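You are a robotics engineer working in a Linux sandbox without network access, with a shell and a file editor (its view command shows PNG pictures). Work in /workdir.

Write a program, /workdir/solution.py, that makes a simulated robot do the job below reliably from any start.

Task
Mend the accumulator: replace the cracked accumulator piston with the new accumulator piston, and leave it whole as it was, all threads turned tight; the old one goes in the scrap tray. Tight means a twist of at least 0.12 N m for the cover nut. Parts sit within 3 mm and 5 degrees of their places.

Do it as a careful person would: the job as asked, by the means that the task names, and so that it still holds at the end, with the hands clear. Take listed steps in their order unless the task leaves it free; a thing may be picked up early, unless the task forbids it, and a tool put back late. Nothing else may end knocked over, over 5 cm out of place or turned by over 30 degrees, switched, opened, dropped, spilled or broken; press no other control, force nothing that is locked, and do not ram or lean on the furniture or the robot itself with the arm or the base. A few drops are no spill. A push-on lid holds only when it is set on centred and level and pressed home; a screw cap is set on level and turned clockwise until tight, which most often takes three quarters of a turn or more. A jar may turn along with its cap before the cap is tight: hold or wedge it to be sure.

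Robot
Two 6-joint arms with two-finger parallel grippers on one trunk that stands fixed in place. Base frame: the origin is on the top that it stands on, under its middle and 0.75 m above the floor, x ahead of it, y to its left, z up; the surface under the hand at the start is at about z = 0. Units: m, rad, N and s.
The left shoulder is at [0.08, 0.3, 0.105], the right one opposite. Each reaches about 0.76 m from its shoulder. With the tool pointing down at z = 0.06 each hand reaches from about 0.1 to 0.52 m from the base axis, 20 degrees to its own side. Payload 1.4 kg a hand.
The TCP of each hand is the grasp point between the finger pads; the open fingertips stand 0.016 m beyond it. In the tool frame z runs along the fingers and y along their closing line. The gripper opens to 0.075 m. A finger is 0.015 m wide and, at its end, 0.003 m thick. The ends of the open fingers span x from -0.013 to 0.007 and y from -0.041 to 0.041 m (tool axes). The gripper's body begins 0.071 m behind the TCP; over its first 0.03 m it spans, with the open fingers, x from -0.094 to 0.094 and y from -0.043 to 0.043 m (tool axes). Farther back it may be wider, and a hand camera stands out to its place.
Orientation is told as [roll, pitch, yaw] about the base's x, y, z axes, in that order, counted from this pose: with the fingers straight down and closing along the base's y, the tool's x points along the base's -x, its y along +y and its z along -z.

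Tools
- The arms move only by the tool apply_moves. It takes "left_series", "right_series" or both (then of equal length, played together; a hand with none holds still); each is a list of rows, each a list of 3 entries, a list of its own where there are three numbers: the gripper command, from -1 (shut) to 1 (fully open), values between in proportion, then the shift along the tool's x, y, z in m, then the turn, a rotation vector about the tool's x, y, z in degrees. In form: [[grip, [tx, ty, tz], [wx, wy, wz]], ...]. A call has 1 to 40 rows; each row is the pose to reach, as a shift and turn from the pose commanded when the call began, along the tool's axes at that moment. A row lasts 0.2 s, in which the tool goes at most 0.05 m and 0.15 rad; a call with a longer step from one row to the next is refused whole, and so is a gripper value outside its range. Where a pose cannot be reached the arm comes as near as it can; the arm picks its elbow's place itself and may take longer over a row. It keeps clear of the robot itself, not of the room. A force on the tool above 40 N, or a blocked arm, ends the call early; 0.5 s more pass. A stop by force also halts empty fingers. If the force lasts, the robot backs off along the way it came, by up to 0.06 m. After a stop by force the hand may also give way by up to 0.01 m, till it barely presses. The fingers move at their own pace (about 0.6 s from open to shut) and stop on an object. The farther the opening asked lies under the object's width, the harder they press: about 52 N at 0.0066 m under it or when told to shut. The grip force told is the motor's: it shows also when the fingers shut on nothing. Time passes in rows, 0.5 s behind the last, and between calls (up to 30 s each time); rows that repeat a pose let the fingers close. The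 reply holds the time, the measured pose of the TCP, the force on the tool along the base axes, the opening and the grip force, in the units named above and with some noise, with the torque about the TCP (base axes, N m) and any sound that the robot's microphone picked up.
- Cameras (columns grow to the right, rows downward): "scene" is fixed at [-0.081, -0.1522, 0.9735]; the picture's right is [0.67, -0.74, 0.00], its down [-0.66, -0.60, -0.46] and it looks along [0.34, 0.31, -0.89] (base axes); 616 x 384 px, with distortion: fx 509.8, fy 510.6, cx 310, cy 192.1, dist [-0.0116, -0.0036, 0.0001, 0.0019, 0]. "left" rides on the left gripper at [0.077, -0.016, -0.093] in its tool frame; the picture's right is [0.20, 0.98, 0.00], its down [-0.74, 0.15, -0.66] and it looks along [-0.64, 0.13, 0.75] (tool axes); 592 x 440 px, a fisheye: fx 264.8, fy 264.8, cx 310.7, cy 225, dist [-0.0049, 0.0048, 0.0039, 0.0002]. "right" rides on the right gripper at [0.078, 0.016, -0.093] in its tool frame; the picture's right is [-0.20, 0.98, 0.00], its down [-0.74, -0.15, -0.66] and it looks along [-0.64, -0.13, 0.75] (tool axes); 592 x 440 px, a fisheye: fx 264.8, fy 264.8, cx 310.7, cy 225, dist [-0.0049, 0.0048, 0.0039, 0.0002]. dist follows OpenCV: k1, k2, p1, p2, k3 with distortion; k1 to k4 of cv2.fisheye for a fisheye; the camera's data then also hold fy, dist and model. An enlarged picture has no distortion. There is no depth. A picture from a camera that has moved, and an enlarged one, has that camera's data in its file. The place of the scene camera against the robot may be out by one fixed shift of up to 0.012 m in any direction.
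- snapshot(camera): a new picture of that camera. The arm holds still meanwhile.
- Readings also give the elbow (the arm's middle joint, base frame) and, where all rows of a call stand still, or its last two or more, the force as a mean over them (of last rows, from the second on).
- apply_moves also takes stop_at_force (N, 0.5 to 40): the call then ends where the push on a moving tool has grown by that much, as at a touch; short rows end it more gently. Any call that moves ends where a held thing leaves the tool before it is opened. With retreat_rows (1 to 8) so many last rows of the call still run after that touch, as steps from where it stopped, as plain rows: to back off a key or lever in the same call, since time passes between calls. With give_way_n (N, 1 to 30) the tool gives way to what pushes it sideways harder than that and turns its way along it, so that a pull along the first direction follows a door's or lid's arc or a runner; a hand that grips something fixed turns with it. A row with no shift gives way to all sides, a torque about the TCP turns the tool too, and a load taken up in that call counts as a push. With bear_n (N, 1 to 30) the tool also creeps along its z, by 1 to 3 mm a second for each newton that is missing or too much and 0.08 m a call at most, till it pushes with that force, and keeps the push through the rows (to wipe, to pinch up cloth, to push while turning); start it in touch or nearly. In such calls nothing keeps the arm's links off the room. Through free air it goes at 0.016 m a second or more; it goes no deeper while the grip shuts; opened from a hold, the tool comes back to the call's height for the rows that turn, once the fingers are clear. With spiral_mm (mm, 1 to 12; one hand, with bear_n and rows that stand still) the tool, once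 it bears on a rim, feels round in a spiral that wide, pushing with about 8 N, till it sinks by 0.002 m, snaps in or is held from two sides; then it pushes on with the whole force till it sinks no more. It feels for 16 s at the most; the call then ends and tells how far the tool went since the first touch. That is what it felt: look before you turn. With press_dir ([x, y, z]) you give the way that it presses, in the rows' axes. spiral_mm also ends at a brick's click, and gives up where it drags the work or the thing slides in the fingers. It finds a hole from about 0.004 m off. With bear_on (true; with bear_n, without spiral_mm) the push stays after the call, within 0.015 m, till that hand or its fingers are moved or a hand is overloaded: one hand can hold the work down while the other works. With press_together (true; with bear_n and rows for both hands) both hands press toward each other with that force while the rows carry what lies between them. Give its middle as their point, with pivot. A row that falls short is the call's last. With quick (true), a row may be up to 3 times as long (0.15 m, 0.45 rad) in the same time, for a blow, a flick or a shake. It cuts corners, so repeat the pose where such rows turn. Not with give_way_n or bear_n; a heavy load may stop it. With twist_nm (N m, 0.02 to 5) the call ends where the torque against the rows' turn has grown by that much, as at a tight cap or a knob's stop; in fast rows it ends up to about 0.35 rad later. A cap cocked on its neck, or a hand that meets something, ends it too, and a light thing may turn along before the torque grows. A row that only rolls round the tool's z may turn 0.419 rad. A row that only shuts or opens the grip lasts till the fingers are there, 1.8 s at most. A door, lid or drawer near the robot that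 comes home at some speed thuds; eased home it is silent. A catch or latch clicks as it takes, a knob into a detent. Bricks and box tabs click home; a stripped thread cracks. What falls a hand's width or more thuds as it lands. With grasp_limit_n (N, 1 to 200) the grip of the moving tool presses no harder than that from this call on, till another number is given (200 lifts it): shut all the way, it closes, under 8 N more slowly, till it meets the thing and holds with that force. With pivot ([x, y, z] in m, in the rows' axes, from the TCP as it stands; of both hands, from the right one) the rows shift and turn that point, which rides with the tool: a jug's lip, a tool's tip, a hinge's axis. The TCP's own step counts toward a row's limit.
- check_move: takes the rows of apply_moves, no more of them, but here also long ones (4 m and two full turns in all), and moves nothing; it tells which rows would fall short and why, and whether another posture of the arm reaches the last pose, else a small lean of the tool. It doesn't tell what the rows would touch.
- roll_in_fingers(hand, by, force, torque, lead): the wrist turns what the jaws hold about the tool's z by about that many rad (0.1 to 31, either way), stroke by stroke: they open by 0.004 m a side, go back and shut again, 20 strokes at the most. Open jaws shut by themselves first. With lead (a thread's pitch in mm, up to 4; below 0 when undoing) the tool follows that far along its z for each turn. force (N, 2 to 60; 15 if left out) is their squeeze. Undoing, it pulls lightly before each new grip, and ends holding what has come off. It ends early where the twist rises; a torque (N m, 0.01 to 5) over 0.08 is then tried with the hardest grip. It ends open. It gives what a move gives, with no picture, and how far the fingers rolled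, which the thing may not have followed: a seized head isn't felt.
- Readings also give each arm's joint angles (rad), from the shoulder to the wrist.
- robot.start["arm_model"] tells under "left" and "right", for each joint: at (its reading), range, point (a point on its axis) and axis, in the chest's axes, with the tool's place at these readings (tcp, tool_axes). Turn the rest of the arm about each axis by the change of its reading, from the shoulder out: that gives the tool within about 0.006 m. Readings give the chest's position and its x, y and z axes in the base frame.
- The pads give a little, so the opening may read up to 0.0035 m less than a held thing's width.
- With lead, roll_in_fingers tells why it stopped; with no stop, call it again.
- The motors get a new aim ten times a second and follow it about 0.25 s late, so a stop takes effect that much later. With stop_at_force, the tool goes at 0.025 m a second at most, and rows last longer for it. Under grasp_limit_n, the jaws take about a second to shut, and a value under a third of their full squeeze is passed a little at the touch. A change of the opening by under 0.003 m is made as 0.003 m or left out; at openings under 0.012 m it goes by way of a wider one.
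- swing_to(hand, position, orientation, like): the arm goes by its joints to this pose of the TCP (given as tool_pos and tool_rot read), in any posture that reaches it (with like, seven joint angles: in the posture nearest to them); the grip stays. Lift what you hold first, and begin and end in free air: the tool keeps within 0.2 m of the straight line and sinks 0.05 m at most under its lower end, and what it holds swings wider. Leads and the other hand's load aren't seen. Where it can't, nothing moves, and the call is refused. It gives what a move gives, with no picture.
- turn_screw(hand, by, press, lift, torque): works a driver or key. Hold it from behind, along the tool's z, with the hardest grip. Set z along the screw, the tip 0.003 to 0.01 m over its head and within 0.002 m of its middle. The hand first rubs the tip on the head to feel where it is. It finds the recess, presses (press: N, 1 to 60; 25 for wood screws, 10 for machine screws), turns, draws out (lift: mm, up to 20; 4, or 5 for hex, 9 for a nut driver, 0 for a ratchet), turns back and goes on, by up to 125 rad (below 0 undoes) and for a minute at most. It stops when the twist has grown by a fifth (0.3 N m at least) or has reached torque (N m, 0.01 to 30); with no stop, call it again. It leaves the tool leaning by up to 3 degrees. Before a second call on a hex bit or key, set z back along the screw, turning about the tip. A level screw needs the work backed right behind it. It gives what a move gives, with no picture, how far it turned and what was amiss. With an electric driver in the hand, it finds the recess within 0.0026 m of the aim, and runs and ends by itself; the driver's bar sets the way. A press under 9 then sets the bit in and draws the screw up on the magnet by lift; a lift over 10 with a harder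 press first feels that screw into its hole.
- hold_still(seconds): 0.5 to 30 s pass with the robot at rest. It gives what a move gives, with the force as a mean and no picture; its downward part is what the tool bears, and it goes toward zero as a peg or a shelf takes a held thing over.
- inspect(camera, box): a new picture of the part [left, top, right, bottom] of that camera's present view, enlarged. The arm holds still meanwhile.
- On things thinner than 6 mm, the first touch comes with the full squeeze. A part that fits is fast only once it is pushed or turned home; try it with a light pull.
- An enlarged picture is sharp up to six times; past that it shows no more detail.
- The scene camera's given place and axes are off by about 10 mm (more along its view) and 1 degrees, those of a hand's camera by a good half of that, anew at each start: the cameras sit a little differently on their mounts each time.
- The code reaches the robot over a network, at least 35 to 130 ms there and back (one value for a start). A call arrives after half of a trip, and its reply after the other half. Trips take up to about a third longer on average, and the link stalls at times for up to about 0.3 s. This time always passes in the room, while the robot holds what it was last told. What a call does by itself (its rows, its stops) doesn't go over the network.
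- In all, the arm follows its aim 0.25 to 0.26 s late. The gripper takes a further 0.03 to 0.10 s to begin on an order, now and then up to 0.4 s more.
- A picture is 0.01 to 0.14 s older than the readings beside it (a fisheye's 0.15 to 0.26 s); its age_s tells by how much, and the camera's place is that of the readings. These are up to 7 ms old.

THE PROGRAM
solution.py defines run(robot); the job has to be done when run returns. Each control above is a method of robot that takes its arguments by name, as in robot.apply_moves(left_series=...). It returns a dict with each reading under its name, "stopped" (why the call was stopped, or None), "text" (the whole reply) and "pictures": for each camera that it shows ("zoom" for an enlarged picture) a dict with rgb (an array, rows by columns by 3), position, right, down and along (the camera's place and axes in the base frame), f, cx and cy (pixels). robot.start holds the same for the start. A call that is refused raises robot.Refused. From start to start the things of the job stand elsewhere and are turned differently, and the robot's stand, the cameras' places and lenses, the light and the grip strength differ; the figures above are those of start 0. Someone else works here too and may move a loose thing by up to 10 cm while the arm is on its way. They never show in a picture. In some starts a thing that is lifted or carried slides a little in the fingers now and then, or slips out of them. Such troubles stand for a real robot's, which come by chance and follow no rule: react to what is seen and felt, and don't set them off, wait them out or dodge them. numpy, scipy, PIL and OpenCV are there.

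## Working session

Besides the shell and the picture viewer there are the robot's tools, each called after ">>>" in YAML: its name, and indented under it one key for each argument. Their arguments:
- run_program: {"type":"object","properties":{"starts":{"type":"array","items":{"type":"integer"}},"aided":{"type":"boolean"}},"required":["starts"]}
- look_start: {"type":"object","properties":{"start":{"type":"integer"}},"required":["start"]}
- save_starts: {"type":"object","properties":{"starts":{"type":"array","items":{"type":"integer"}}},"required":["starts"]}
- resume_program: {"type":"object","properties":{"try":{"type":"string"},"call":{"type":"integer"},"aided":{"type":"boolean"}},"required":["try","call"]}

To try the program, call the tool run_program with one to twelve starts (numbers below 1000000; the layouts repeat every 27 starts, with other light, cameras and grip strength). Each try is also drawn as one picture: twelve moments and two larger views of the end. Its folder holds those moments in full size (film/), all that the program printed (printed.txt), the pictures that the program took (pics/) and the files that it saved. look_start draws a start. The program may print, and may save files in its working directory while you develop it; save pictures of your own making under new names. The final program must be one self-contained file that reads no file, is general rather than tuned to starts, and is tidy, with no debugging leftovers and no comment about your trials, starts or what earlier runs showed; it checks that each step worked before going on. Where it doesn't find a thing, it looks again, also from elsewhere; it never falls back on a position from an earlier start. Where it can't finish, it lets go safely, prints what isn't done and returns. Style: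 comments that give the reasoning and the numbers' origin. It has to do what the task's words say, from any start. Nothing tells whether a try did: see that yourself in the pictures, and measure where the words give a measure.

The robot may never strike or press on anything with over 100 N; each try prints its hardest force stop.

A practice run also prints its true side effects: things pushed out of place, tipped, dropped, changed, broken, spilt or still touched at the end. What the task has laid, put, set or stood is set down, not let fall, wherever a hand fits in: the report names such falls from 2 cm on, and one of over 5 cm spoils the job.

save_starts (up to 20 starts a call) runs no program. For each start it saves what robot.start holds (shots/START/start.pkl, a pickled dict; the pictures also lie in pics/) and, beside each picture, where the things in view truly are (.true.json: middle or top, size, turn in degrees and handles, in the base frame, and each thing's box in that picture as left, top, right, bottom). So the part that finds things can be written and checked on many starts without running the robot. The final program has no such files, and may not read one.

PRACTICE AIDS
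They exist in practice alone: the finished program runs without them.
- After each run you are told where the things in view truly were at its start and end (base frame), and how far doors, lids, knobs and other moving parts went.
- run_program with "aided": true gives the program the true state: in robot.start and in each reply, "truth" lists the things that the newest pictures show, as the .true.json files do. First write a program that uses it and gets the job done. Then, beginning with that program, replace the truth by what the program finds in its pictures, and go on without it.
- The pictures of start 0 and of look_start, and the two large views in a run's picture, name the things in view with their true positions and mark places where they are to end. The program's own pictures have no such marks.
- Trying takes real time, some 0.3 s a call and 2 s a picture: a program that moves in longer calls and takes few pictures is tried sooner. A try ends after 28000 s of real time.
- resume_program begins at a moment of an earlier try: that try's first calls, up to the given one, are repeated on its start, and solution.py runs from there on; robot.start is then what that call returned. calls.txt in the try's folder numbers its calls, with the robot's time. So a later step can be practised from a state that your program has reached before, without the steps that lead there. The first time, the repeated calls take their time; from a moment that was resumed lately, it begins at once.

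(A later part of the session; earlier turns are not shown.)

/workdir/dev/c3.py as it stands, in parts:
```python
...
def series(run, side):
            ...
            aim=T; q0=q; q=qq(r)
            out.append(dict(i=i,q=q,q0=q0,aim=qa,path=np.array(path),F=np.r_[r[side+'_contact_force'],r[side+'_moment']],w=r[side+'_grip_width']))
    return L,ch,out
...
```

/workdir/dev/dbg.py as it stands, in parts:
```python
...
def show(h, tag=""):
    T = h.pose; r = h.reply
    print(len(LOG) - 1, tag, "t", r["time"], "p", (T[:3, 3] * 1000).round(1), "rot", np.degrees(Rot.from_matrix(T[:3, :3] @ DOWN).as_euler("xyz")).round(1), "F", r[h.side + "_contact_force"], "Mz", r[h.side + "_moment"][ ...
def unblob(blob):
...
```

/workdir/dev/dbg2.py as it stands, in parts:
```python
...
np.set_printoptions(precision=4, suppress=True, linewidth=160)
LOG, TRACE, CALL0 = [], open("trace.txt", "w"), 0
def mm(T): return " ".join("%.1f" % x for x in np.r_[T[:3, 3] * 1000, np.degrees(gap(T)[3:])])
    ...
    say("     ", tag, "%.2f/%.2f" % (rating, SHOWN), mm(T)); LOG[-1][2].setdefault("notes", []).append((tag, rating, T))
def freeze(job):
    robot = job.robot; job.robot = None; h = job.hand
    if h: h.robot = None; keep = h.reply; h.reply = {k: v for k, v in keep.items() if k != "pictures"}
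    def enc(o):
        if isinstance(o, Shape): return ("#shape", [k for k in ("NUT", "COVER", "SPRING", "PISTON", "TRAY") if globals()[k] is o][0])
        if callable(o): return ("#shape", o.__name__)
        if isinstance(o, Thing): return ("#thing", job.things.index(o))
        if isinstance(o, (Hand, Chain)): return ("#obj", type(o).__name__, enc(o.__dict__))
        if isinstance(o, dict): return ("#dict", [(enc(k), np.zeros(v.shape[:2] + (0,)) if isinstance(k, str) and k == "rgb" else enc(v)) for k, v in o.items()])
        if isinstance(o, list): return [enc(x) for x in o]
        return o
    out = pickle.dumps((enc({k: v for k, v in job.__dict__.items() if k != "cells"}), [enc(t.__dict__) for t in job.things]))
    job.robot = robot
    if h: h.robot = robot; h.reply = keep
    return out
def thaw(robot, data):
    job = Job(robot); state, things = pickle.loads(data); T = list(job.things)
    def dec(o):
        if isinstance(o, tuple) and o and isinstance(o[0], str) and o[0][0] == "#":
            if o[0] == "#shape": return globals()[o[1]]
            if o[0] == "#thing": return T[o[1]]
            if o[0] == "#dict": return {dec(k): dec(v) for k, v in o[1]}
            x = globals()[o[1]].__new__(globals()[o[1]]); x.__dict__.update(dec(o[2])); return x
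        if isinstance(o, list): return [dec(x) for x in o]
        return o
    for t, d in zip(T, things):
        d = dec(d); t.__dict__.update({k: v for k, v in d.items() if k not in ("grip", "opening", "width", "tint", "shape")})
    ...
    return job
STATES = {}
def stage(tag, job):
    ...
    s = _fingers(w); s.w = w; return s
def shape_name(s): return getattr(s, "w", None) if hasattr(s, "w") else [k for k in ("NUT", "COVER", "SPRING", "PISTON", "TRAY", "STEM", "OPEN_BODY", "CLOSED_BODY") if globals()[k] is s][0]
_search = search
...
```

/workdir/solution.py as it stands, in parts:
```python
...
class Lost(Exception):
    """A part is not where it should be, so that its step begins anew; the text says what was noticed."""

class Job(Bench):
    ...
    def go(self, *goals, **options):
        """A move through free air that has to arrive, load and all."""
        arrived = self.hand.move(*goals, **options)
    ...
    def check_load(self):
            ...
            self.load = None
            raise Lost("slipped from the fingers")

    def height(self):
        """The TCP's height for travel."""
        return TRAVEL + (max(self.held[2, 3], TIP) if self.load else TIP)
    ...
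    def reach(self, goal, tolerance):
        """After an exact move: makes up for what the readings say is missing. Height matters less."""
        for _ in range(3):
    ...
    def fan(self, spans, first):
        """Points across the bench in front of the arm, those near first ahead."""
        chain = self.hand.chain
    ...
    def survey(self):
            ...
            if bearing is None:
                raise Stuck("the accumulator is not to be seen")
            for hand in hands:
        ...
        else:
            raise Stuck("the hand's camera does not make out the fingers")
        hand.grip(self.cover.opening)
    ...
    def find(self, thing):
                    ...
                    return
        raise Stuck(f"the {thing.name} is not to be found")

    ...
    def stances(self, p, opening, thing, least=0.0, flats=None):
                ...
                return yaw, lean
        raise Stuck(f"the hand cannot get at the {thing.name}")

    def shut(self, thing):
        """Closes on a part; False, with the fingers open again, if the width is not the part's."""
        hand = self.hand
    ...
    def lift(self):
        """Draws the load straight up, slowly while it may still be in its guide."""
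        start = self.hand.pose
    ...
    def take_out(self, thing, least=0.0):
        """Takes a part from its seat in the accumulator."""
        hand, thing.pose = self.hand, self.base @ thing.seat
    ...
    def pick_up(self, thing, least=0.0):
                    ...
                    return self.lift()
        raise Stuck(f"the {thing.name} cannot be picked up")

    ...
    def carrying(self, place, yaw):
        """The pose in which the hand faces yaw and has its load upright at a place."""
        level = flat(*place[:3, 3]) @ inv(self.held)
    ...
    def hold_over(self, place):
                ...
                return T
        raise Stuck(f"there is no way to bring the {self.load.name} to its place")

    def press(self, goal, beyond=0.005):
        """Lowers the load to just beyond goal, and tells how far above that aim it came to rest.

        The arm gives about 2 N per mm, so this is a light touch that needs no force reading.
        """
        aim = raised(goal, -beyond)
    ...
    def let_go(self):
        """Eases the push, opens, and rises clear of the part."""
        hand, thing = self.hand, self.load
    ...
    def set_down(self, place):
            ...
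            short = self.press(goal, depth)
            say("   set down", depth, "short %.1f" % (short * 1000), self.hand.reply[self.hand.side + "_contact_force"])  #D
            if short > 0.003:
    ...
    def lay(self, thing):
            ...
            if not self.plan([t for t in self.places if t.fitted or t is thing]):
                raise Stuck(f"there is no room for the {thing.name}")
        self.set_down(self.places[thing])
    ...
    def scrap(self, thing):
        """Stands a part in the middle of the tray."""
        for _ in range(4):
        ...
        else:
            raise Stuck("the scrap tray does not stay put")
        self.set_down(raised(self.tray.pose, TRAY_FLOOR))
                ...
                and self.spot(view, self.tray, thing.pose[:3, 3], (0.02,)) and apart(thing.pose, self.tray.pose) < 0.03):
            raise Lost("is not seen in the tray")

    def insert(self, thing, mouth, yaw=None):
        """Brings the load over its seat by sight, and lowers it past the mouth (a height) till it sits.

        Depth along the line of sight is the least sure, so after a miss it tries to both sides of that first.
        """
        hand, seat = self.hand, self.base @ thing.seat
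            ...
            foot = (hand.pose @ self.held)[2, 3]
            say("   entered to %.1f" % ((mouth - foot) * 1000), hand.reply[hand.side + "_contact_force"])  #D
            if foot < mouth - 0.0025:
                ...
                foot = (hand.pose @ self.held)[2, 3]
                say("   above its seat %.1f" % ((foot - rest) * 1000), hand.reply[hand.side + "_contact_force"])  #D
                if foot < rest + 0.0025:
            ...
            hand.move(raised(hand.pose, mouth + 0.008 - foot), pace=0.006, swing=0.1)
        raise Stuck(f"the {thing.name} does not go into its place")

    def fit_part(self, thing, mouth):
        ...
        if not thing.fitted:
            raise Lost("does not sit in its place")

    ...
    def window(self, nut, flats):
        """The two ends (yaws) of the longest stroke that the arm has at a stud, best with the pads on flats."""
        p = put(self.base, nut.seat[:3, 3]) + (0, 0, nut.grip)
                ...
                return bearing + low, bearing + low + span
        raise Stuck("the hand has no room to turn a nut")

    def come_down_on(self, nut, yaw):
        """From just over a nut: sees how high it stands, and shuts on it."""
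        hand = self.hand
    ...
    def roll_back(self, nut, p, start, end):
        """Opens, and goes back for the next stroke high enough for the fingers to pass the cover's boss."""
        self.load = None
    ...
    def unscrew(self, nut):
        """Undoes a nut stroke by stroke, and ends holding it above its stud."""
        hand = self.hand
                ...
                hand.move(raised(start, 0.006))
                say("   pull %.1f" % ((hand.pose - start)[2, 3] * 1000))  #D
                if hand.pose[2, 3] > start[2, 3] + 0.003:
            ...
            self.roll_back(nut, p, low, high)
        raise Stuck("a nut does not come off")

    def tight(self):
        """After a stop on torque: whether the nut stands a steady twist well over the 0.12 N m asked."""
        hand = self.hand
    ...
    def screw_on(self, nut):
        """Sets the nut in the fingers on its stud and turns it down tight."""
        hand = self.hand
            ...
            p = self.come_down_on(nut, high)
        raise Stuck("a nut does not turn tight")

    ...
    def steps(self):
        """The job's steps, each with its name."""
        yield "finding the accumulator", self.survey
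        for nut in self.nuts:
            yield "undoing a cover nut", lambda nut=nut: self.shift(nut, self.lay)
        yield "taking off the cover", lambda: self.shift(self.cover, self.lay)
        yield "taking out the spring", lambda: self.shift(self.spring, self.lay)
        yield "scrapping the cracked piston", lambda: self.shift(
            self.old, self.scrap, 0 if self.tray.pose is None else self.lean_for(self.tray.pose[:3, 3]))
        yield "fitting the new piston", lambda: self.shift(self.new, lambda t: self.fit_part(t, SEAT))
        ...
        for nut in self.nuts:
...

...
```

View /workdir/v/a.png

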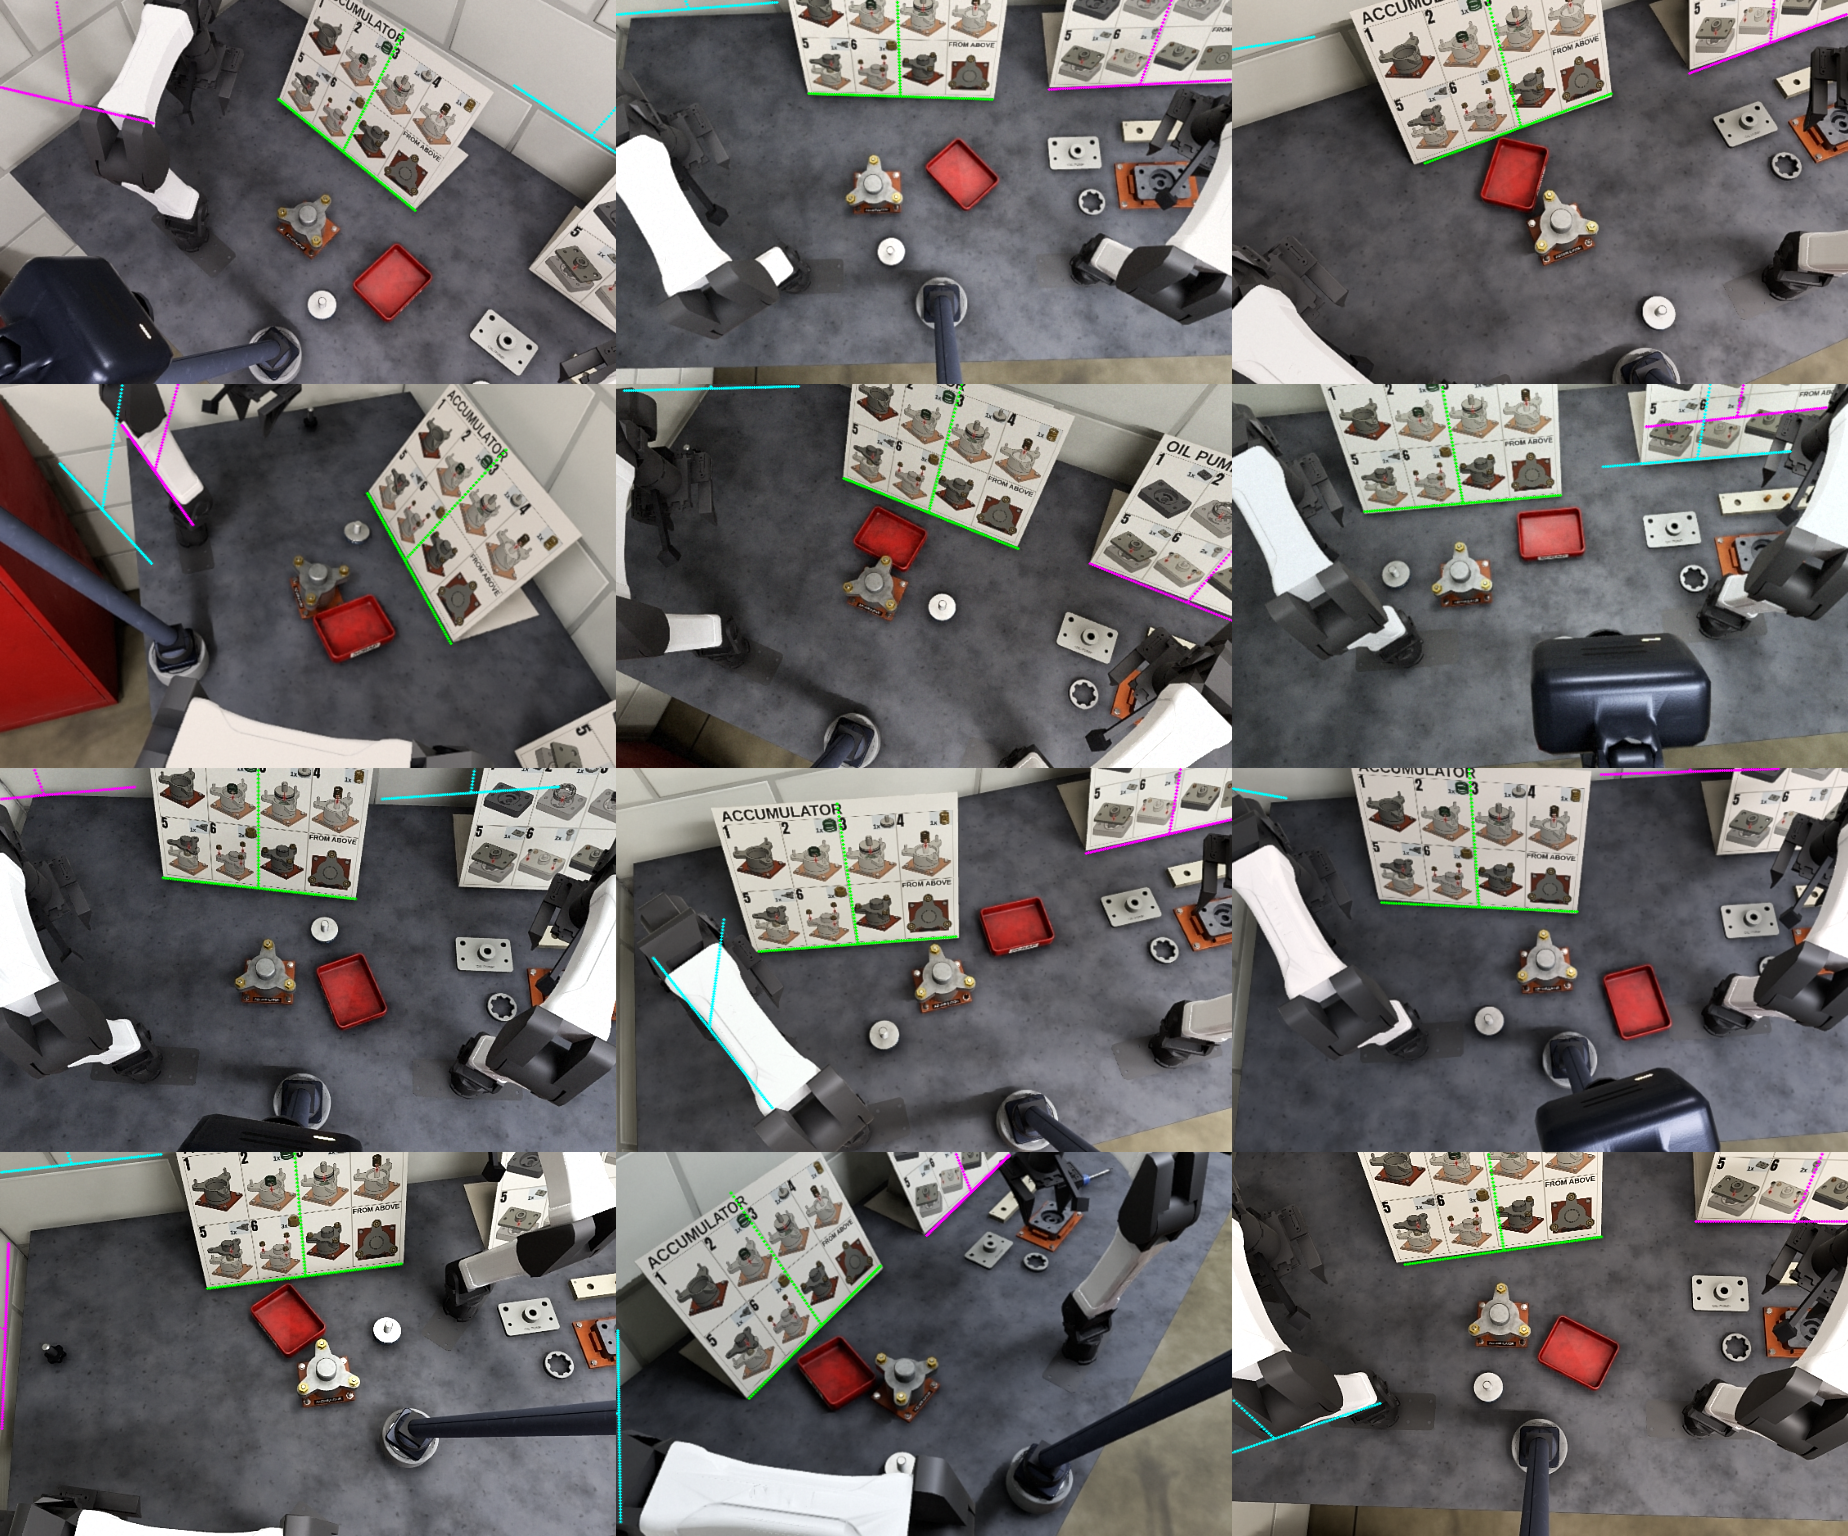

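```bash
cd /workdir; python3 - <<'EOF'
exec(open('/workdir/dev/ed.py').read())
sub(C_, '''    above. It scores 0.75 or more when in full view; walls and white arm links stay under 0.6.
''','''    above. It scores 0.75 or more when in full view; walls stay under 0.6. The white arm links look
    much like it, so nothing nearer than the parked hands counts.
''',
'''* prints * (0.6 + 0.2 * ends)
''','''* prints * (0.6 + 0.2 * ends)
        score = score * (put(T, grid)[..., 0] > 0.27)
''')
cut(D_, '    def _path(self', '    def holds(', '''    def _way(self, goals, pace, swing):
        """The polar poses along a way through goals, at most pace (m) and swing (rad) apart."""
        way = [self.chain.polar(self.pose)]
        for goal in goals:
            a, b = way[-1], self.chain.polar(goal)
            d = b - a
            length = np.linalg.norm(d[:3] * [max(a[1], b[1]), 1, 1])
            n = int(np.ceil(max(length / pace, (abs(d[0] + d[5]) + 2 * np.linalg.norm(d[3:5])) / swing, 1e-6)))
            way += [a + d * (k + 1) / n for k in range(n)] + [b]    # the repeat keeps the corner
        return way

    def _path(self, goals, pace, swing):
        return np.array([self.q] + [self._solve(u) for u in self._way(goals, pace, swing)[1:]])

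''')
sub(D_, '''        return [self.chain.tool(q + self.offset) for q in self._path(goals, 0.025, 0.2)]''',
'''        return [self.chain.cartesian(u) for u in self._way(goals, 0.025, 0.2)]''',
'(0, 0.04, -0.06, 0, 0, 0)','(0, 0.027, -0.04, 0, 0, 0)')
sub(E_, '''        return yaw + wrap(azimuth(self.pose[:3, 0]) - yaw, self.period) * (self.shape is NUT) if self.period else yaw
''','''        if self.shape is NUT:
            return yaw + wrap(azimuth(self.pose[:3, 0]) - yaw, self.period)
        return yaw
''',
'''        self.shared = False                                 # whether it goes from one arm to the other
''','''        self.level = 0.0                                    # the height of what it lies on
''',
'''        """The hand's pose on it. On a fallen part, leaning fingertips end just above the table."""
        if self.upright:
            p = self.pose[:3, 3] + (0, 0, self.grip - PAD)
''','''        """The hand's pose on it. On a fallen part, leaning fingertips end just above the table."""
        if self.upright:
            p = self.pose[:3, 3] + (0, 0, self.grip - PAD)
''')
cut(E_, '    def match(self', '    # ---- the table', '''    def match(self, view, thing, guess, span, level):
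        """The pose and rating of a thing that lies as in guess, but turned and moved by up to span."""
        seen, rating = search(view, thing.shape, thing.turns(guess), lattice((span, span, 0), thing.pitch),
                              thing.pitch, LYING if lies_on_side(guess) else STANDING, thing.tint, level == 0)
        note("spot %s %.0f" % (thing.name, span * 1000), rating, seen)  #D
        return seen, rating

    def spot(self, thing, span):
        """Takes a close look at a thing: whether it is within span of where it last was. Notes its pose."""
        before, view = thing.centre, self.hand.look(thing.centre, thing.shape.radius + 0.035)
        seen, rating = self.match(self.dress(view, thing), thing, thing.pose, span, thing.level)
        if rating > SEEN:
            thing.pose = seen
        return rating > SEEN and np.linalg.norm((thing.centre - before)[:2]) < span

    def seek(self, view, thing, around, span, levels):
        """Whether the picture shows a thing near a point, lying in any way on one of those levels. Notes its pose."""
        best, yaw = SEEN, 0 if thing.pose is None else yaw_of(thing.pose)
        self.dress(view, thing)
        for rest, level in product((np.eye(4), *thing.falls), levels):
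            if best < SURE:
                seen, rating = self.match(view, thing, flat(*around[:2], level, yaw) @ rest, span, level)
                if rating > best:
                    best, thing.pose, thing.level = rating, seen, level
        return best > SEEN

''')
cut(E_, '    def margins(self', 'XXXX' if 0 else '        for margin in np.arange(wanted', '''    def margins(self, thing, places):
        """For each cell, the room that would be left round a part laid there and round the fingers."""
        grid = self.bare.reshape(-1, np.count_nonzero(self.cells[:, 0] == self.cells[0, 0])).astype(np.uint8)
        grid = cv2.medianBlur(grid, 3)              # single cells are only stains
        free = cv2.distanceTransform(np.pad(grid, 1), cv2.DIST_L2, 5)[1:-1, 1:-1].ravel() * 0.005
        for shape, T in self.solids(thing) + [(t.shape, T) for t, T in places.items()]:
            if shape in (TRAY, LEAFLET):
                gaps = shape.distance(put(inv(T), self.cells))
            else:
                gaps = np.linalg.norm(self.cells[:, :2] - T[:2, 3], axis=1) - shape.radius
            # The fingers widen upward, so tall things need more room.
            free = np.minimum(free, gaps - {OPEN_BODY: 0.015, LEAFLET: 0.03}.get(shape, 0))
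        return free - max(thing.shape.radius, 0.028)

    def plan(self, things, wanted, hands):
        """Gives parts places that these hands reach, with up to the margin wanted; returns the margin.

        A place lies near the accumulator, and if it can where the fingers still get at the part,
        straight down, after someone has moved it by 10 cm. The largest part chooses first.
        """
        x, y, _ = self.cells.T
        spans = np.array([np.linalg.norm(self.cells[:, :2] - hand.chain.base, axis=1) for hand in hands])
        usable = ((spans > 0.18) & (spans < 0.43)).all(0) & (x > 0.13) & (np.abs(y) < SIDE)
        awkward = np.maximum(np.abs(spans - 0.29) - 0.05, 0).max(0) + np.maximum(0.2 - x, 0)
        cost = np.linalg.norm(self.cells - self.base[:3, 3], axis=1) + 8 * awkward
''')
cut(E_, '            places = {}\n', '                if not fits.any()', '''            places = {t: T for t, T in self.places.items() if t not in things}
            for thing in sorted(things, key=lambda t: -t.shape.radius):
                fits = usable & (self.margins(thing, places) >= margin)
''')
sub(E_, 'self.places.update(places)', 'self.places = places')
sub(A_, 'import re\n\n', 'from itertools import product\n\n')
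EOF
grep -n "re\.\(search\|match\|find\)" src/*.py
cat > src/f_job.py <<'EOF'


# ---------------------------------------------------------------- the job

PITCH = 0.00125         # of the studs' thread
TWIST = 0.25            # N m: twice what is asked, since the reading is good to only about 0.1 N m
WRIST = 6.2             # N m per rad that the wrist's roll lags its aim (measured against a tight nut)
LEANS = np.linspace(0, 0.6, 6)      # at 0.6 rad the gripper's body is still 1.5 cm above the fingertips
ROLLS = np.array([0, 1, -1, 2, -2, 3, -3]) * np.pi / 6


class Lost(Exception):
    """A part is not where it should be, so that its step begins anew; the text says what was noticed."""


class Job(Bench):
    """The steps of the repair. One arm does them; the other helps with what is out of its reach."""

    # ---- getting about

    def go(self, *goals, **options):
        """A move through free air that has to arrive, load and all."""
        arrived = self.hand.move(*goals, **options)
        self.check_load()
        if not arrived:
            why = self.hand.reply["stopped"]
            raise Stuck(f"the arm was stopped on its way ({why})") if why else Beyond("a place is out of reach")

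    def check_load(self):
        if self.load and self.hand.width < self.load.width[0] - 0.002:
            self.load.pose, self.load = self.hand.pose @ self.held, None
            raise Lost("slipped from the fingers")
        if self.load and "left the tool" in (self.hand.reply["stopped"] or ""):
            raise Lost("came loose in the fingers")

    def height(self):
        """The TCP's height for travel."""
        return TRAVEL + (max(self.held[2, 3], TIP) if self.load else TIP)

    def route(self, goal):
        """Up, over and down, drawn in as far as the leaflets demand.

        Nearer than 0.2 m to its foot the arm has no room to roll the hand.
        """
        chain, z, ways = self.hand.chain, self.height(), []
        top = [np.r_[u[:2], max(z, u[2]), u[3:]] for u in map(chain.polar, (self.hand.pose, goal))]
        for most in (np.inf, 0.28, 0.24, 0.2):
            swing = [np.r_[u[0], np.clip(u[1], 0.2, most), u[2:]] for u in top if not 0.2 <= u[1] <= most]
            ways.append([chain.cartesian(u) for u in top[:1] + swing + top[1:]] + [goal])
        return max(ways, key=lambda way: min(round(self.leeway(self.hand.poses(*way)), 3), 0.025))

    def reaches(self, goal, *further):
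        """Whether the hand can travel to goal, and on from there."""
        way = self.route(goal) + list(further)
        return self.leeway(self.hand.poses(*way)) > 0 and self.hand.can(*way)

    def travel(self, goal):
        way = self.route(goal)
        if self.hand.adrift:
            self.go(way[0], pace=0.015)
            self.hand.settle()
        note("leeway", 0, flat(0, len(way) / 1000, self.leeway(self.hand.poses(*way))))  #D
        self.go(*way, exact=True)

    def reach(self, goal, tolerance):
        """After an exact move: makes up for what the readings say is missing. Height matters less."""
        for _ in range(3):
            if np.linalg.norm((goal - self.hand.pose)[:3, 3] * [1, 1, 0.6]) > tolerance:
                self.go(goal, pace=0.012, exact=True)

    def park(self, hand, bearing=0.5):
        """Lifts an arm, draws it in to 0.2 m from its foot, and turns it away from the middle."""
        u, away = hand.chain.polar(hand.pose), bearing * np.sign(hand.chain.base[1])
        ways = [[hand.chain.cartesian(np.r_[b, r, max(z, u[2]), 0, 0, roll])
                 for b, r, roll in ((u[0], u[1], u[5]), (u[0], 0.2, 0), (away, 0.2, 0))] for z in (0.2, 0.3)]
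        hand.move(*max(ways, key=lambda way: min(self.leeway(hand.poses(*way)), 0.01)))

    def vantage(self, p, z=0.135):
        """A pose over p, or as near as the leaflets and the arm's reach allow; the camera looks ahead."""
        chain, z = self.hand.chain, max(z, self.height())
        spans = [*np.arange(min(chain.span(p), 0.44), 0.21, -0.02), 0.21]
        poses = [chain.cartesian(np.r_[chain.bearing(p), span, z, 0, 0, 0]) for span in spans]
        return next((T for T in poses if self.leeway([T]) > 0.03), poses[-1])

    def look_at(self, p, radius):
        """Goes to where the camera sees p, and takes a picture; None if the hand cannot get there."""
        if not self.reaches(self.vantage(p)):
            return None
        self.travel(self.vantage(p))
        return self.hand.look(np.r_[p[:2], 0], radius)

    def fan(self, spans, first):
        """Points across the bench in front of the arm, those near first ahead."""
        chain = self.hand.chain
        points = [chain.cartesian(np.r_[b * np.sign(chain.base[1]), r, 0, 0, 0, 0])[:3, 3]
                  for r in spans for b in np.arange(-1.3, 1.1, 0.15 / r)]
        return sorted((p for p in points if abs(p[1]) < SIDE), key=lambda p: np.linalg.norm(p[:2] - first[:2]))

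    def use(self, hand):
        """Puts that arm to work. At first it has to measure its camera's place and its joints' offsets."""
        if hand is not self.hand:
            self.park(self.hand)
            self.hand = hand
        if hand.ready:
            return
        centre = self.base[:3, 3]
        for p in [hand.pose[:3, 3]] + self.fan([0.26], centre):
            self.travel(self.vantage(p, 0.15))
            if hand.calibrate():
                break
        else:
            raise Stuck("the hand's camera does not make out the fingers")
        hand.grip(self.cover.opening)
        for roll in (0, 0.6, -0.6):
            self.travel(self.vantage(centre, 0.15) @ flat(0, 0, 0, roll))
            if self.anchor():
                hand.ready = True
                self.behold()
                return
        raise Stuck("the accumulator cannot be made out")

    def behold(self):
        self.travel(self.vantage(self.base[:3, 3], 0.125))
        return self.sight()

    # ---- finding things

    def survey(self):
        """Finds what there is, picks the arm for the accumulator, and plans where each part is laid down."""
        for bearing in (0.5, 0.9, 0.0):
            for hand in self.hands:
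                self.park(hand, bearing)
            if self.overview():
                break
        if self.base is None:
            raise Stuck("the accumulator is not to be seen")
        # The left arm has the free side of the bench, so it takes the job unless it is clearly farther.
        self.hands.sort(key=lambda hand: hand.chain.span(self.base[:3, 3]) - 0.02 * (hand.side == "left"))
        self.main = self.hand = self.hands[0]
        if bearing < 0.5:
            self.park(self.hands[1])
        self.use(self.main)
        self.scout(self.nuts + [self.cover, self.spring], 0.035)

    def scout(self, things, margin, *helpers):
        """Looks over the bench till these parts have places, with nearly that margin if it can be had."""
        hands = [self.hand, *helpers]
        for p in self.fan([0.29], self.base[:3, 3]):
            if self.plan(things, margin, hands) > 0.75 * margin:
                return
            view = self.look_at(p, 0.15)
            if view:
                self.chart(view)
        if not self.plan(things, margin, hands):
            raise Stuck("there is no room to lay a part down")

    def find(self, thing):
        """Looks for a thing round where it last was, on the accumulator and in the tray, then all over the bench."""
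        last, looks = self.base[:3, 3], []
        if thing.pose is not None:
            last = thing.centre
            perches = [(self.base, (0.005, SEAT, DECK, STUD_TOP)), (self.tray.pose, (TRAY_FLOOR,))]
            looks = [(last, (0.02, 0.12), (0,))] + [
                (T[:3, 3], (0.06,), levels) for T, levels in perches
                if thing is not self.tray and T is not None and apart(T, thing.pose) < 0.15]
        for p, spans, levels in looks + [(p, (0.12,), (0,)) for p in self.fan([0.23, 0.38], last)]:
            view = self.look_at(p, 0.12 + 0.5 * thing.shape.radius)
            if view and any(self.seek(view, thing, p, span, levels) for span in spans):
                return
        raise Beyond(f"the {thing.name} is not to be found")

    # ---- taking things

    def approach(self, thing, leans):
        """The most natural heading and lean (the first is best) that leave the hand room at a loose part.

        The fingers lean about their closing line, so that they still lie flat against the part.
        """
        bearing, options = self.hand.chain.bearing(thing.centre), []
        for yaw, lean in product({round(thing.square(bearing + roll), 6) for roll in ROLLS}, leans):
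            T = thing.grasp(yaw, lean)
            room = self.clearance(T, self.hand.opening, thing)
            # A part on its side comes upright only from a grip that does not point toward its top.
            fitting = not lies_on_side(thing.pose) or T[:3, 2] @ thing.pose[:3, 2] < 0.4
            if fitting and room > 0.002 and self.hand.holds(raised(T, 0.012)):
                cost = abs(yaw - bearing) + 6 * abs(abs(lean) - leans[0]) + 200 * max(0.012 - room, 0)
                options.append((cost, yaw, lean))
        for _, yaw, lean in sorted(options):
            if self.reaches(thing.grasp(yaw, lean)):
                say("   approach %.0f lean %.2f" % (np.degrees(yaw - bearing), lean))  #D
                return yaw, lean
        raise Beyond(f"the hand cannot get at the {thing.name}")

    def shut(self, thing):
        """Closes on a part; False, with the fingers open again, if the width is not the part's."""
        hand = self.hand
        hand.grip(thing.width[0])       # shut all the way at once, a finger would strike a fixed part with 40 N
        hand.grip(0)
        say("   shut", thing.name, hand.width, hand.reply[hand.side + "_grip_force"])  #D
        if not thing.width[0] <= hand.width <= thing.width[1]:
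            hand.grip(thing.opening)
            return False
        self.load, self.gripped = thing, inv(hand.pose) @ thing.pose
        self.gripped[1, 3] = 0          # the pads centre it
        self.held = self.gripped
        return True

    def lift(self):
        """Draws the load straight up, slowly while it may still be in its guide."""
        start, thing = self.hand.pose, self.load
        self.hand.move(raised(start, 0.03), pace=0.006, swing=0.1)
        thing.fitted = False
        self.check_load()
        if self.hand.pose[2, 3] < start[2, 3] + 0.02:
            thing.fitted = True
            raise Stuck(f"the {thing.name} does not come away")

    def take_out(self, thing, lean):
        """Takes a part from its seat in the accumulator."""
        hand, thing.pose = self.hand, self.base @ thing.seat
        hand.grip(thing.opening)
        grasps = (thing.grasp(hand.chain.bearing(thing.centre) + roll, lean) for roll in ROLLS)
        goal = next((T for T in grasps if self.reaches(T)), None)
        if goal is None:
            raise Beyond(f"the hand cannot get at the {thing.name}")
        self.travel(raised(goal, 0.03))
        self.reach(raised(goal, 0.03), 0.003)
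        if self.at_seat(self.sight(), thing):
            self.reach(raised(goal, 0.003), 0.001)
            self.sight()
            self.reach(goal, 0.0008)
            if self.shut(thing):
                return self.lift()
        raise Lost("was not met in its seat")

    def take(self, thing, leans):
        """Comes down on a loose part and lifts it. It may be moved meanwhile, so each look must agree with the last."""
        yaw, lean = self.approach(thing, leans)
        self.travel(raised(thing.grasp(yaw, lean), 0.035))
        for rise, allowed in ((0.035, 0.015), (0.008, 0.005)):
            self.reach(raised(thing.grasp(yaw, lean), rise), 0.002)
            if not self.spot(thing, allowed):
                return False
            yaw = thing.square(yaw)
        self.reach(thing.grasp(yaw, lean), 0.0008)
        if self.shut(thing):
            self.lift()
        return self.load is thing

    def turn_up(self, thing):
        """Turns a fallen part by 1.2 rad, from where it tips onto its foot, or from its head onto its side.

        The fingers take it leaning one way and let go leaning the other. The wrist does that only
        across the arm, and the gripper needs room; else the part is first carried to where it can.
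        """
        self.scout([thing], 0.1)
        place = self.places.pop(thing)[:3, 3]
        if self.take(thing, (LEANS[-1], -LEANS[-1], 0)):
            grip = self.hand.pose
            lean = np.arcsin(grip[:3, 2] @ turn(0, 0, heading(grip))[:, 0])
            goals = [stance(place, self.hand.chain.bearing(place) + roll, -lean) @ flat(0, 0, -PAD) for roll in ROLLS]
            goals = [raised(T, max(-put(T @ self.held, thing.shape.points)[:, 2].min(), 0.0075)) for T in goals[::-1]]
            goals = (T for T in goals if self.hand.holds(T, 0.1) and self.clearance(T, thing.opening) > 0.005)
            goal = next((T for T in goals if self.reaches(T)), None)
            if goal is None:
                raise Stuck(f"there is no room to stand the {thing.name} up")
            self.travel(raised(goal, 0.03))
            self.lower(goal)

    def pick_up(self, thing, least):
        """Takes a part from wherever it lies, upright and with the fingers leaning by least or more."""
        for _ in range(9):
            self.hand.grip(thing.opening + 0.008)
            self.find(thing)
            if not thing.upright:
                self.turn_up(thing)
            elif self.take(thing, LEANS[LEANS >= least]):
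                return
        raise Stuck(f"the {thing.name} cannot be picked up")

    # ---- putting things down

    def carrying(self, place, yaw):
        """The pose in which the hand faces yaw and has its load upright at a place."""
        level = flat(*place[:3, 3]) @ inv(self.held)
        return flat(*place[:3, 3], yaw - heading(level)) @ inv(self.held)

    def hold_over(self, place, yaws=None):
        """A pose that holds the load at a place, with room for the hand; yaws are its headings, the best first."""
        if yaws is None:
            yaws = self.hand.chain.bearing(place[:3, 3]) + ROLLS
        poses = [self.carrying(place, yaw) for yaw in yaws]
        costs = [0.25 * k + 200 * max(0.012 - self.clearance(T, self.load.opening, self.tray), 0)
                 + 2 * (not self.hand.holds(T)) for k, T in enumerate(poses)]
        for k in np.argsort(costs):
            if self.hand.holds(poses[k], 0.15) and self.reaches(poses[k]):
                return poses[k]
        raise Beyond(f"there is no way to bring the {self.load.name} to its place")

    def press(self, goal, beyond=0.005):
        """Lowers the load to just beyond goal, and tells how far above that aim it came to rest.

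        The arm gives about 2 N per mm, so this is a light touch that needs no force reading.
        """
        aim = raised(goal, -beyond)
        self.hand.move(aim, pace=0.004, swing=0.1)
        self.check_load()
        return self.hand.pose[2, 3] - aim[2, 3]

    def let_go(self):
        """Eases the push, opens, and rises clear of the part."""
        hand, thing = self.hand, self.load
        hand.move(hand.pose)
        thing.pose, self.load = hand.pose @ self.held, None
        hand.grip(thing.opening)
        self.go(raised(hand.pose, 0.03), pace=0.01)

    def lower(self, goal):
        """Feels for the surface that the load meets at about that pose, and lets go there."""
        self.reach(raised(goal, 0.014), 0.0015)
        for depth in np.arange(-0.001, 0.025, 0.005):
            short = self.press(goal, depth)
            say("   set down", depth, "short %.1f" % (short * 1000), self.hand.reply[self.hand.side + "_contact_force"])  #D
            if short > 0.003:
                break
        self.let_go()

    def set_down(self, place):
        """Stands the load on the table or in the tray; True if it is then seen there."""
        goal, thing = self.hold_over(place), self.load
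        self.travel(raised(goal, 0.03))
        self.measure(self.hand.look(put(self.hand.pose @ self.held, thing.shape.middle), thing.shape.radius + 0.03))
        self.lower(self.carrying(place, heading(goal)))
        thing.level = place[2, 3]
        thing.pose = flat(*thing.pose[:2, 3], thing.level, yaw_of(thing.pose))
        return self.spot(thing, 0.015)

    def lay(self, thing, *helpers):
        """Lays a part on its planned place, if that is still free, or on one that the helpers reach too."""
        for _ in range(4):
            if helpers or thing not in self.places:
                self.scout([thing], 0.035, *helpers)
            place = self.places.pop(thing)
            view = self.look_at(place[:3, 3], 0.13)
            if view:
                self.chart(view)
            margin = self.margins(thing, {})[np.linalg.norm(self.cells - place[:3, 3], axis=1).argmin()]
            say("   place margin %.3f" % margin)  #D
            if margin > 0.003:
                if not self.set_down(place):
                    self.find(thing)
                return
        raise Stuck(f"there is no room for the {thing.name}")

    def scrap(self, thing):
        """Stands a part in the middle of the tray."""
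        for _ in range(4):
            self.find(self.tray)
            self.travel(raised(self.hold_over(raised(self.tray.pose, TRAY_FLOOR)), 0.06))
            if self.spot(self.tray, 0.015):
                break
        else:
            raise Stuck("the scrap tray does not stay put")
        if not (self.set_down(flat(*self.tray.pose[:2, 3], TRAY_FLOOR)) and self.spot(self.tray, 0.015)):
            raise Lost("is not seen in the tray")

    def insert(self, thing, mouth, yaws=None):
        """Brings the load over its seat by sight, and lowers it past the mouth (a height) till it sits.

        Depth along the line of sight is the least sure, so after a miss it tries to both sides of that first.
        """
        hand, seat = self.hand, self.base @ thing.seat
        rest = FREE if thing in self.nuts else seat[2, 3]

        def thirds():
            """The headings at which the cover's holes meet the studs, first the one that puts it back as it was."""
            return [heading(seat @ flat(0, 0, 0, k * THIRD) @ inv(self.held)) for k in range(3)]

        def goal(z, shift=(0, 0)):
            facing = min(thirds(), key=lambda a: abs(wrap(a - yaw))) if thing is self.cover else yaw
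            return self.carrying(flat(*seat[:2, 3], z, yaw) @ flat(*shift), facing)

        yaw = heading(self.hold_over(flat(*seat[:2, 3], mouth + 0.005), thirds() if thing is self.cover else yaws))
        self.travel(goal(TRAVEL))
        self.sight()
        for shift in np.array([(0, 0), (0, 0), (1, 0), (-1, 0), (0, 1), (0, -1), (2, 0), (-2, 0)]) * 0.0012:
            for _ in range(3):
                self.reach(goal(mouth + 0.004, shift), 0.0005)
                self.sight()
                off = (hand.pose - goal(mouth + 0.004, shift))[:3, 3]
                say("   off", (off * 1000).round(1))  #D
                if np.linalg.norm(off[:2]) < 0.0006:
                    break
            self.press(goal(mouth, shift))
            foot = (hand.pose @ self.held)[2, 3]
            say("   entered to %.1f" % ((mouth - foot) * 1000), hand.reply[hand.side + "_contact_force"])  #D
            if foot < mouth - 0.0025:
                self.press(goal(rest), 0.003)
                self.sight()
                foot = (hand.pose @ self.held)[2, 3]
                say("   above its seat %.1f" % ((foot - rest) * 1000), hand.reply[hand.side + "_contact_force"])  #D
                if foot < rest + 0.0025:
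                    return
            hand.move(raised(hand.pose, mouth + 0.008 - foot), pace=0.006, swing=0.1)
        raise Lost("does not go into its place")

    def fit_part(self, thing, mouth):
        self.insert(thing, mouth)
        self.let_go()
        thing.pose, thing.fitted = self.base @ thing.seat, True
        if not self.at_seat(self.sight(), thing):
            raise Lost("does not sit in its place")

    # ---- the nuts

    def window(self, nut, flats):
        """The two ends (yaws) of the longest stroke that the arm has at a stud, best with the pads on flats."""
        p = put(self.base, nut.seat[:3, 3]) + (0, 0, nut.grip)
        bearing = self.hand.chain.bearing(p)
        # The wrist rolls 2.06 rad either way. Strokes are whole sixths of a turn, which keeps the flats in line.
        strokes = [(low, span) for span in (np.pi, THIRD, np.pi / 3) for low in np.arange(-1.9, 1.9 - span, 0.1)]
        for low, span in sorted(strokes, key=lambda s: 4 * abs(wrap(bearing + s[0] - flats, np.pi / 3))
                                + 0.5 * abs(s[0] + s[1] / 2) - 3 * s[1]):
            if self.reaches(stance(p, bearing + low), stance(p, bearing + low + span)):
                say("   window", np.degrees([low, span, wrap(bearing + low - flats, np.pi / 3)]).round())  #D
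                return bearing + low, bearing + low + span
        raise Stuck("the hand has no room to turn a nut")

    def come_down_on(self, nut, yaw):
        """From just over a nut: sees how high it stands, and shuts on it."""
        hand = self.hand
        for _ in range(3):
            if self.at_seat(self.sight(), nut):
                p = np.r_[put(self.base, nut.seat[:3, 3])[:2], nut.pose[2, 3] + nut.grip]
                self.reach(stance(p + (0, 0, 0.013), yaw), 0.002)
                hand.move(stance(p, yaw), pace=0.008)
                say("   down", ((hand.pose[:3, 3] - p) * 1000).round(1))  #D
                if hand.pose[2, 3] < p[2] + 0.003 and self.shut(nut):
                    return p
            self.go(stance(put(self.base, nut.seat[:3, 3]) + (0, 0, nut.grip + 0.025), yaw), pace=0.01, exact=True)
        raise Lost("was not met on its stud")

    def roll_back(self, nut, p, start, end):
        """Opens, and goes back for the next stroke high enough for the fingers to pass the cover's boss."""
        self.load = None
        self.hand.grip(nut.opening)
        if self.hand.adrift:
            self.travel(stance(p + (0, 0, 0.013), start))
        else:
            self.go(stance(p + (0, 0, 0.013), end), stance(p + (0, 0, 0.013), start), swing=0.33, exact=True)

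    def unscrew(self, nut):
        """Undoes a nut stroke by stroke, and ends holding it above its stud."""
        hand = self.hand
        hand.grip(nut.opening)
        low, high = self.window(nut, yaw_of(nut.pose))
        self.travel(stance(nut.pose[:3, 3] + (0, 0, nut.grip + 0.025), low))
        rise = PITCH * (high - low) / (2 * np.pi)
        for _ in range(int(1.5 * (FREE - DECK) / rise)):
            p = self.come_down_on(nut, low)
            hand.move(stance(p + (0, 0, rise), high), swing=0.3)
            if nut.pose[2, 3] + rise > FREE - 0.002:
                # A pull of 6 mm is some 10 N: a nut still on the thread lets the readings rise by 1 mm.
                start = hand.pose
                hand.move(raised(start, 0.006))
                say("   pull %.1f" % ((hand.pose - start)[2, 3] * 1000))  #D
                if hand.pose[2, 3] > start[2, 3] + 0.003:
                    return self.lift()
                hand.move(start)
            self.roll_back(nut, p, low, high)
        raise Stuck("a nut does not come off")

    def tight(self):
        """After a stop on torque: whether the nut stands a steady twist well over the 0.12 N m asked."""
        hand = self.hand
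        for _ in range(4):
            # The wrist's own friction makes up as much as 0.12 N m of the reading.
            twist = hand.reply[hand.side + "_moment"][2]
            say("   twist", twist)  #D
            if twist > 0.32:
                hand.twist(-twist / WRIST)
                return True
            hand.twist(np.clip((0.4 - twist) / WRIST, 0.02, 0.09))
        return False

    def screw_on(self, nut):
        """Sets the nut in the fingers on its stud and turns it down tight."""
        hand = self.hand
        low, high = self.window(nut, hand.chain.bearing(put(self.base, nut.seat[:3, 3])) + np.pi / 2)
        self.insert(nut, STUD_TOP, [high])
        nut.fitted, nut.pose = True, hand.pose @ self.held
        drop = PITCH * (high - low) / (2 * np.pi)
        p = np.r_[put(self.base, nut.seat[:3, 3])[:2], hand.pose[2, 3] - 0.001]
        for _ in range(int(1.6 * (FREE - DECK) / drop)):
            # A fast stroke would run 0.35 rad past the stop, so the last ones are slow.
            close = nut.pose[2, 3] - drop < DECK + 0.0013
            ended = not hand.move(stance(p - (0, 0, drop), low), swing=0.13 if close else 0.3, twist_nm=TWIST)
            done = ended and nut.pose[2, 3] - drop < DECK + 0.002 and self.tight()
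            self.roll_back(nut, p, high, low)
            if done:
                self.at_seat(self.sight(), nut)
                return
            p = self.come_down_on(nut, high)
        self.roll_back(nut, p, high, high)
        raise Lost("does not turn tight")

    # ---- the whole

    def fetch(self, thing):
        """Takes a part from wherever it is; the cracked piston with as much lean as the arm needs at the tray."""
        least = 0
        if thing is self.old and self.tray.pose is not None:
            p = self.tray.centre + (0, 0, thing.grip)
            least = next((a for a in LEANS if self.hand.holds(stance(p, self.hand.chain.bearing(p), a))), 0)
        if not thing.fitted:
            self.pick_up(thing, least)
        elif thing in self.nuts:
            self.unscrew(thing)
        else:
            self.take_out(thing, least)

    def recover(self, thing):
        """After a part has got away: notes whether it has stayed in its seat, or fallen back into it."""
        self.hand.grip(thing.opening)
        thing.fitted = False
        if self.hand is self.main and apart(thing.pose, self.base @ thing.seat) < 0.03:
            thing.fitted = self.at_seat(self.behold(), thing)

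    def shift(self, thing, put_away):
        """Takes a part and puts it away. It begins anew if the part gets lost, and with the other arm if it must."""
        hand = self.main
        for _ in range(7):
            try:
                if self.load:
                    stage("relay " + thing.name, self)  #D
                    self.lay(thing, *[hand] * (hand is not self.hand))
                self.use(hand)
                stage("take " + thing.name, self)  #D
                self.fetch(thing)
                stage("put " + thing.name, self)  #D
                # Fitting takes the main arm and an upright grip, for a nut an exact one. Else it is gripped anew.
                lean = np.arccos(min(1, -self.held[2, 2]))
                if thing is self.old or (hand is self.main and lean < (0.08 if thing in self.nuts else 0.3)):
                    return put_away(thing)
                hand = self.main
            except Beyond as what:
                print(f"For the {self.hand.side} arm, {what}.")
                hand = next(other for other in self.hands if other is not self.hand)
            except Lost as what:
                print(f"The {thing.name} {what}.")
                stage("lost " + thing.name, self)  #D
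                if not self.load:
                    self.recover(thing)
        raise Stuck(f"the {thing.name} did not get there in seven goes")

    def steps(self):
        """The job's steps, each with its name."""
        def step_for(name, thing, put_away):
            return name, lambda: self.shift(thing, put_away)

        return [("finding the accumulator", self.survey),
                *(step_for("undoing a cover nut", nut, self.lay) for nut in self.nuts),
                step_for("taking off the cover", self.cover, self.lay),
                step_for("taking out the spring", self.spring, self.lay),
                step_for("scrapping the cracked piston", self.old, self.scrap),
                step_for("fitting the new piston", self.new, lambda part: self.fit_part(part, SEAT)),
                step_for("fitting the spring", self.spring, lambda part: self.fit_part(part, PISTON_Z + 0.044)),
                step_for("fitting the cover", self.cover, lambda part: self.fit_part(part, STUD_TOP)),
                *(step_for("tightening a cover nut", nut, self.screw_on) for nut in self.nuts)]

    def wind_up(self):
        """Sets down what is still in the fingers, at the worst on whatever is below, and draws the arm back."""
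        hand, thing = self.hand, self.load
        if thing and not thing.fitted:
            with suppress(Stuck, Lost, self.robot.Refused):
                self.lay(thing)
        with suppress(Stuck, self.robot.Refused):
            if self.load and not thing.fitted:
                hand.move(raised(hand.pose, TIP - hand.pose[2, 3]), swing=0.1, stop_at_force=10)
            if self.load:
                self.load = None
                hand.grip(thing.opening)
            self.park(hand)


def run(robot):
    job = Job(robot)
    steps = job.steps()
    for k, (name, action) in enumerate(steps):
        try:
            action()
        except (Stuck, Lost, robot.Refused) as trouble:
            print(f"Stopped while {name}: {trouble}. Not done:", "; ".join(name for name, _ in steps[k:]))
            break
    else:
        print("The accumulator is mended and the cracked piston is in the scrap tray.")
    job.wind_up()
    stage("end", job)  #D
EOF
python3 - <<'EOF'
exec(open('/workdir/dev/ed.py').read())
sub(A_, 'from itertools import product\n', 'from contextlib import suppress\nfrom itertools import product\n')
p='/workdir/dev/dbg2.py'
cut(p,'def freeze(job):','STATES = {}','''def freeze(job):
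    def enc(o):
        if isinstance(o, Shape): return ("#shape", [k for k in ("NUT", "COVER", "SPRING", "PISTON", "TRAY") if globals()[k] is o][0])
        if callable(o): return ("#shape", o.__name__)
        if isinstance(o, Thing): return ("#thing", job.things.index(o))
        if isinstance(o, Hand): return ("#hand", o.side)
        if isinstance(o, dict): return ("#dict", [(enc(k), enc(v)) for k, v in o.items()])
        if isinstance(o, list): return [enc(x) for x in o]
        return o
    hands = {h.side: {k: ({a: b for a, b in v.items() if a != "pictures"} if k == "reply" else {**v, "rgb": np.zeros(v["rgb"].shape[:2] + (0,))} if k == "lens" else v.__dict__ if k == "chain" else v) for k, v in h.__dict__.items() if k != "robot"} for h in job.hands}
    return pickle.dumps((enc({k: v for k, v in job.__dict__.items() if k not in ("cells", "robot")}), [enc(t.__dict__) for t in job.things], hands))
def thaw(robot, data):
    state, things, hands = pickle.loads(data); H = {}
    for side, d in hands.items():
        h = H[side] = Hand.__new__(Hand); h.__dict__.update(d); h.robot = robot; h.chain = Chain.__new__(Chain); h.chain.__dict__.update(d["chain"])
    keep = globals()["Hand"]; globals()["Hand"] = lambda r, s: H[s]; job = Job(robot); globals()["Hand"] = keep; T = list(job.things)
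    def dec(o):
        if isinstance(o, tuple) and o and isinstance(o[0], str) and o[0][0] == "#":
            return globals()[o[1]] if o[0] == "#shape" else T[o[1]] if o[0] == "#thing" else H[o[1]] if o[0] == "#hand" else {dec(k): dec(v) for k, v in o[1]}
        if isinstance(o, list): return [dec(x) for x in o]
        return o
    for t, d in zip(T, things):
        d = dec(d); t.__dict__.update({k: v for k, v in d.items() if k in ("pose", "fitted", "level")})
    job.__dict__.update(dec(state))
    return job
''')
sub(p,'"STEM", "OPEN_BODY", "CLOSED_BODY")','"STEM", "OPEN_BODY", "CLOSED_BODY", "LEAFLET")',
 'LOG, TRACE, CALL0 = [], open("trace.txt", "w"), 0','LOG, TRACE, CALL0, SHOWN = [], open("trace.txt", "w"), 0, 0')
EOF
./mk3.sh; rm -f trace.txt
```

```text
(no output)
```

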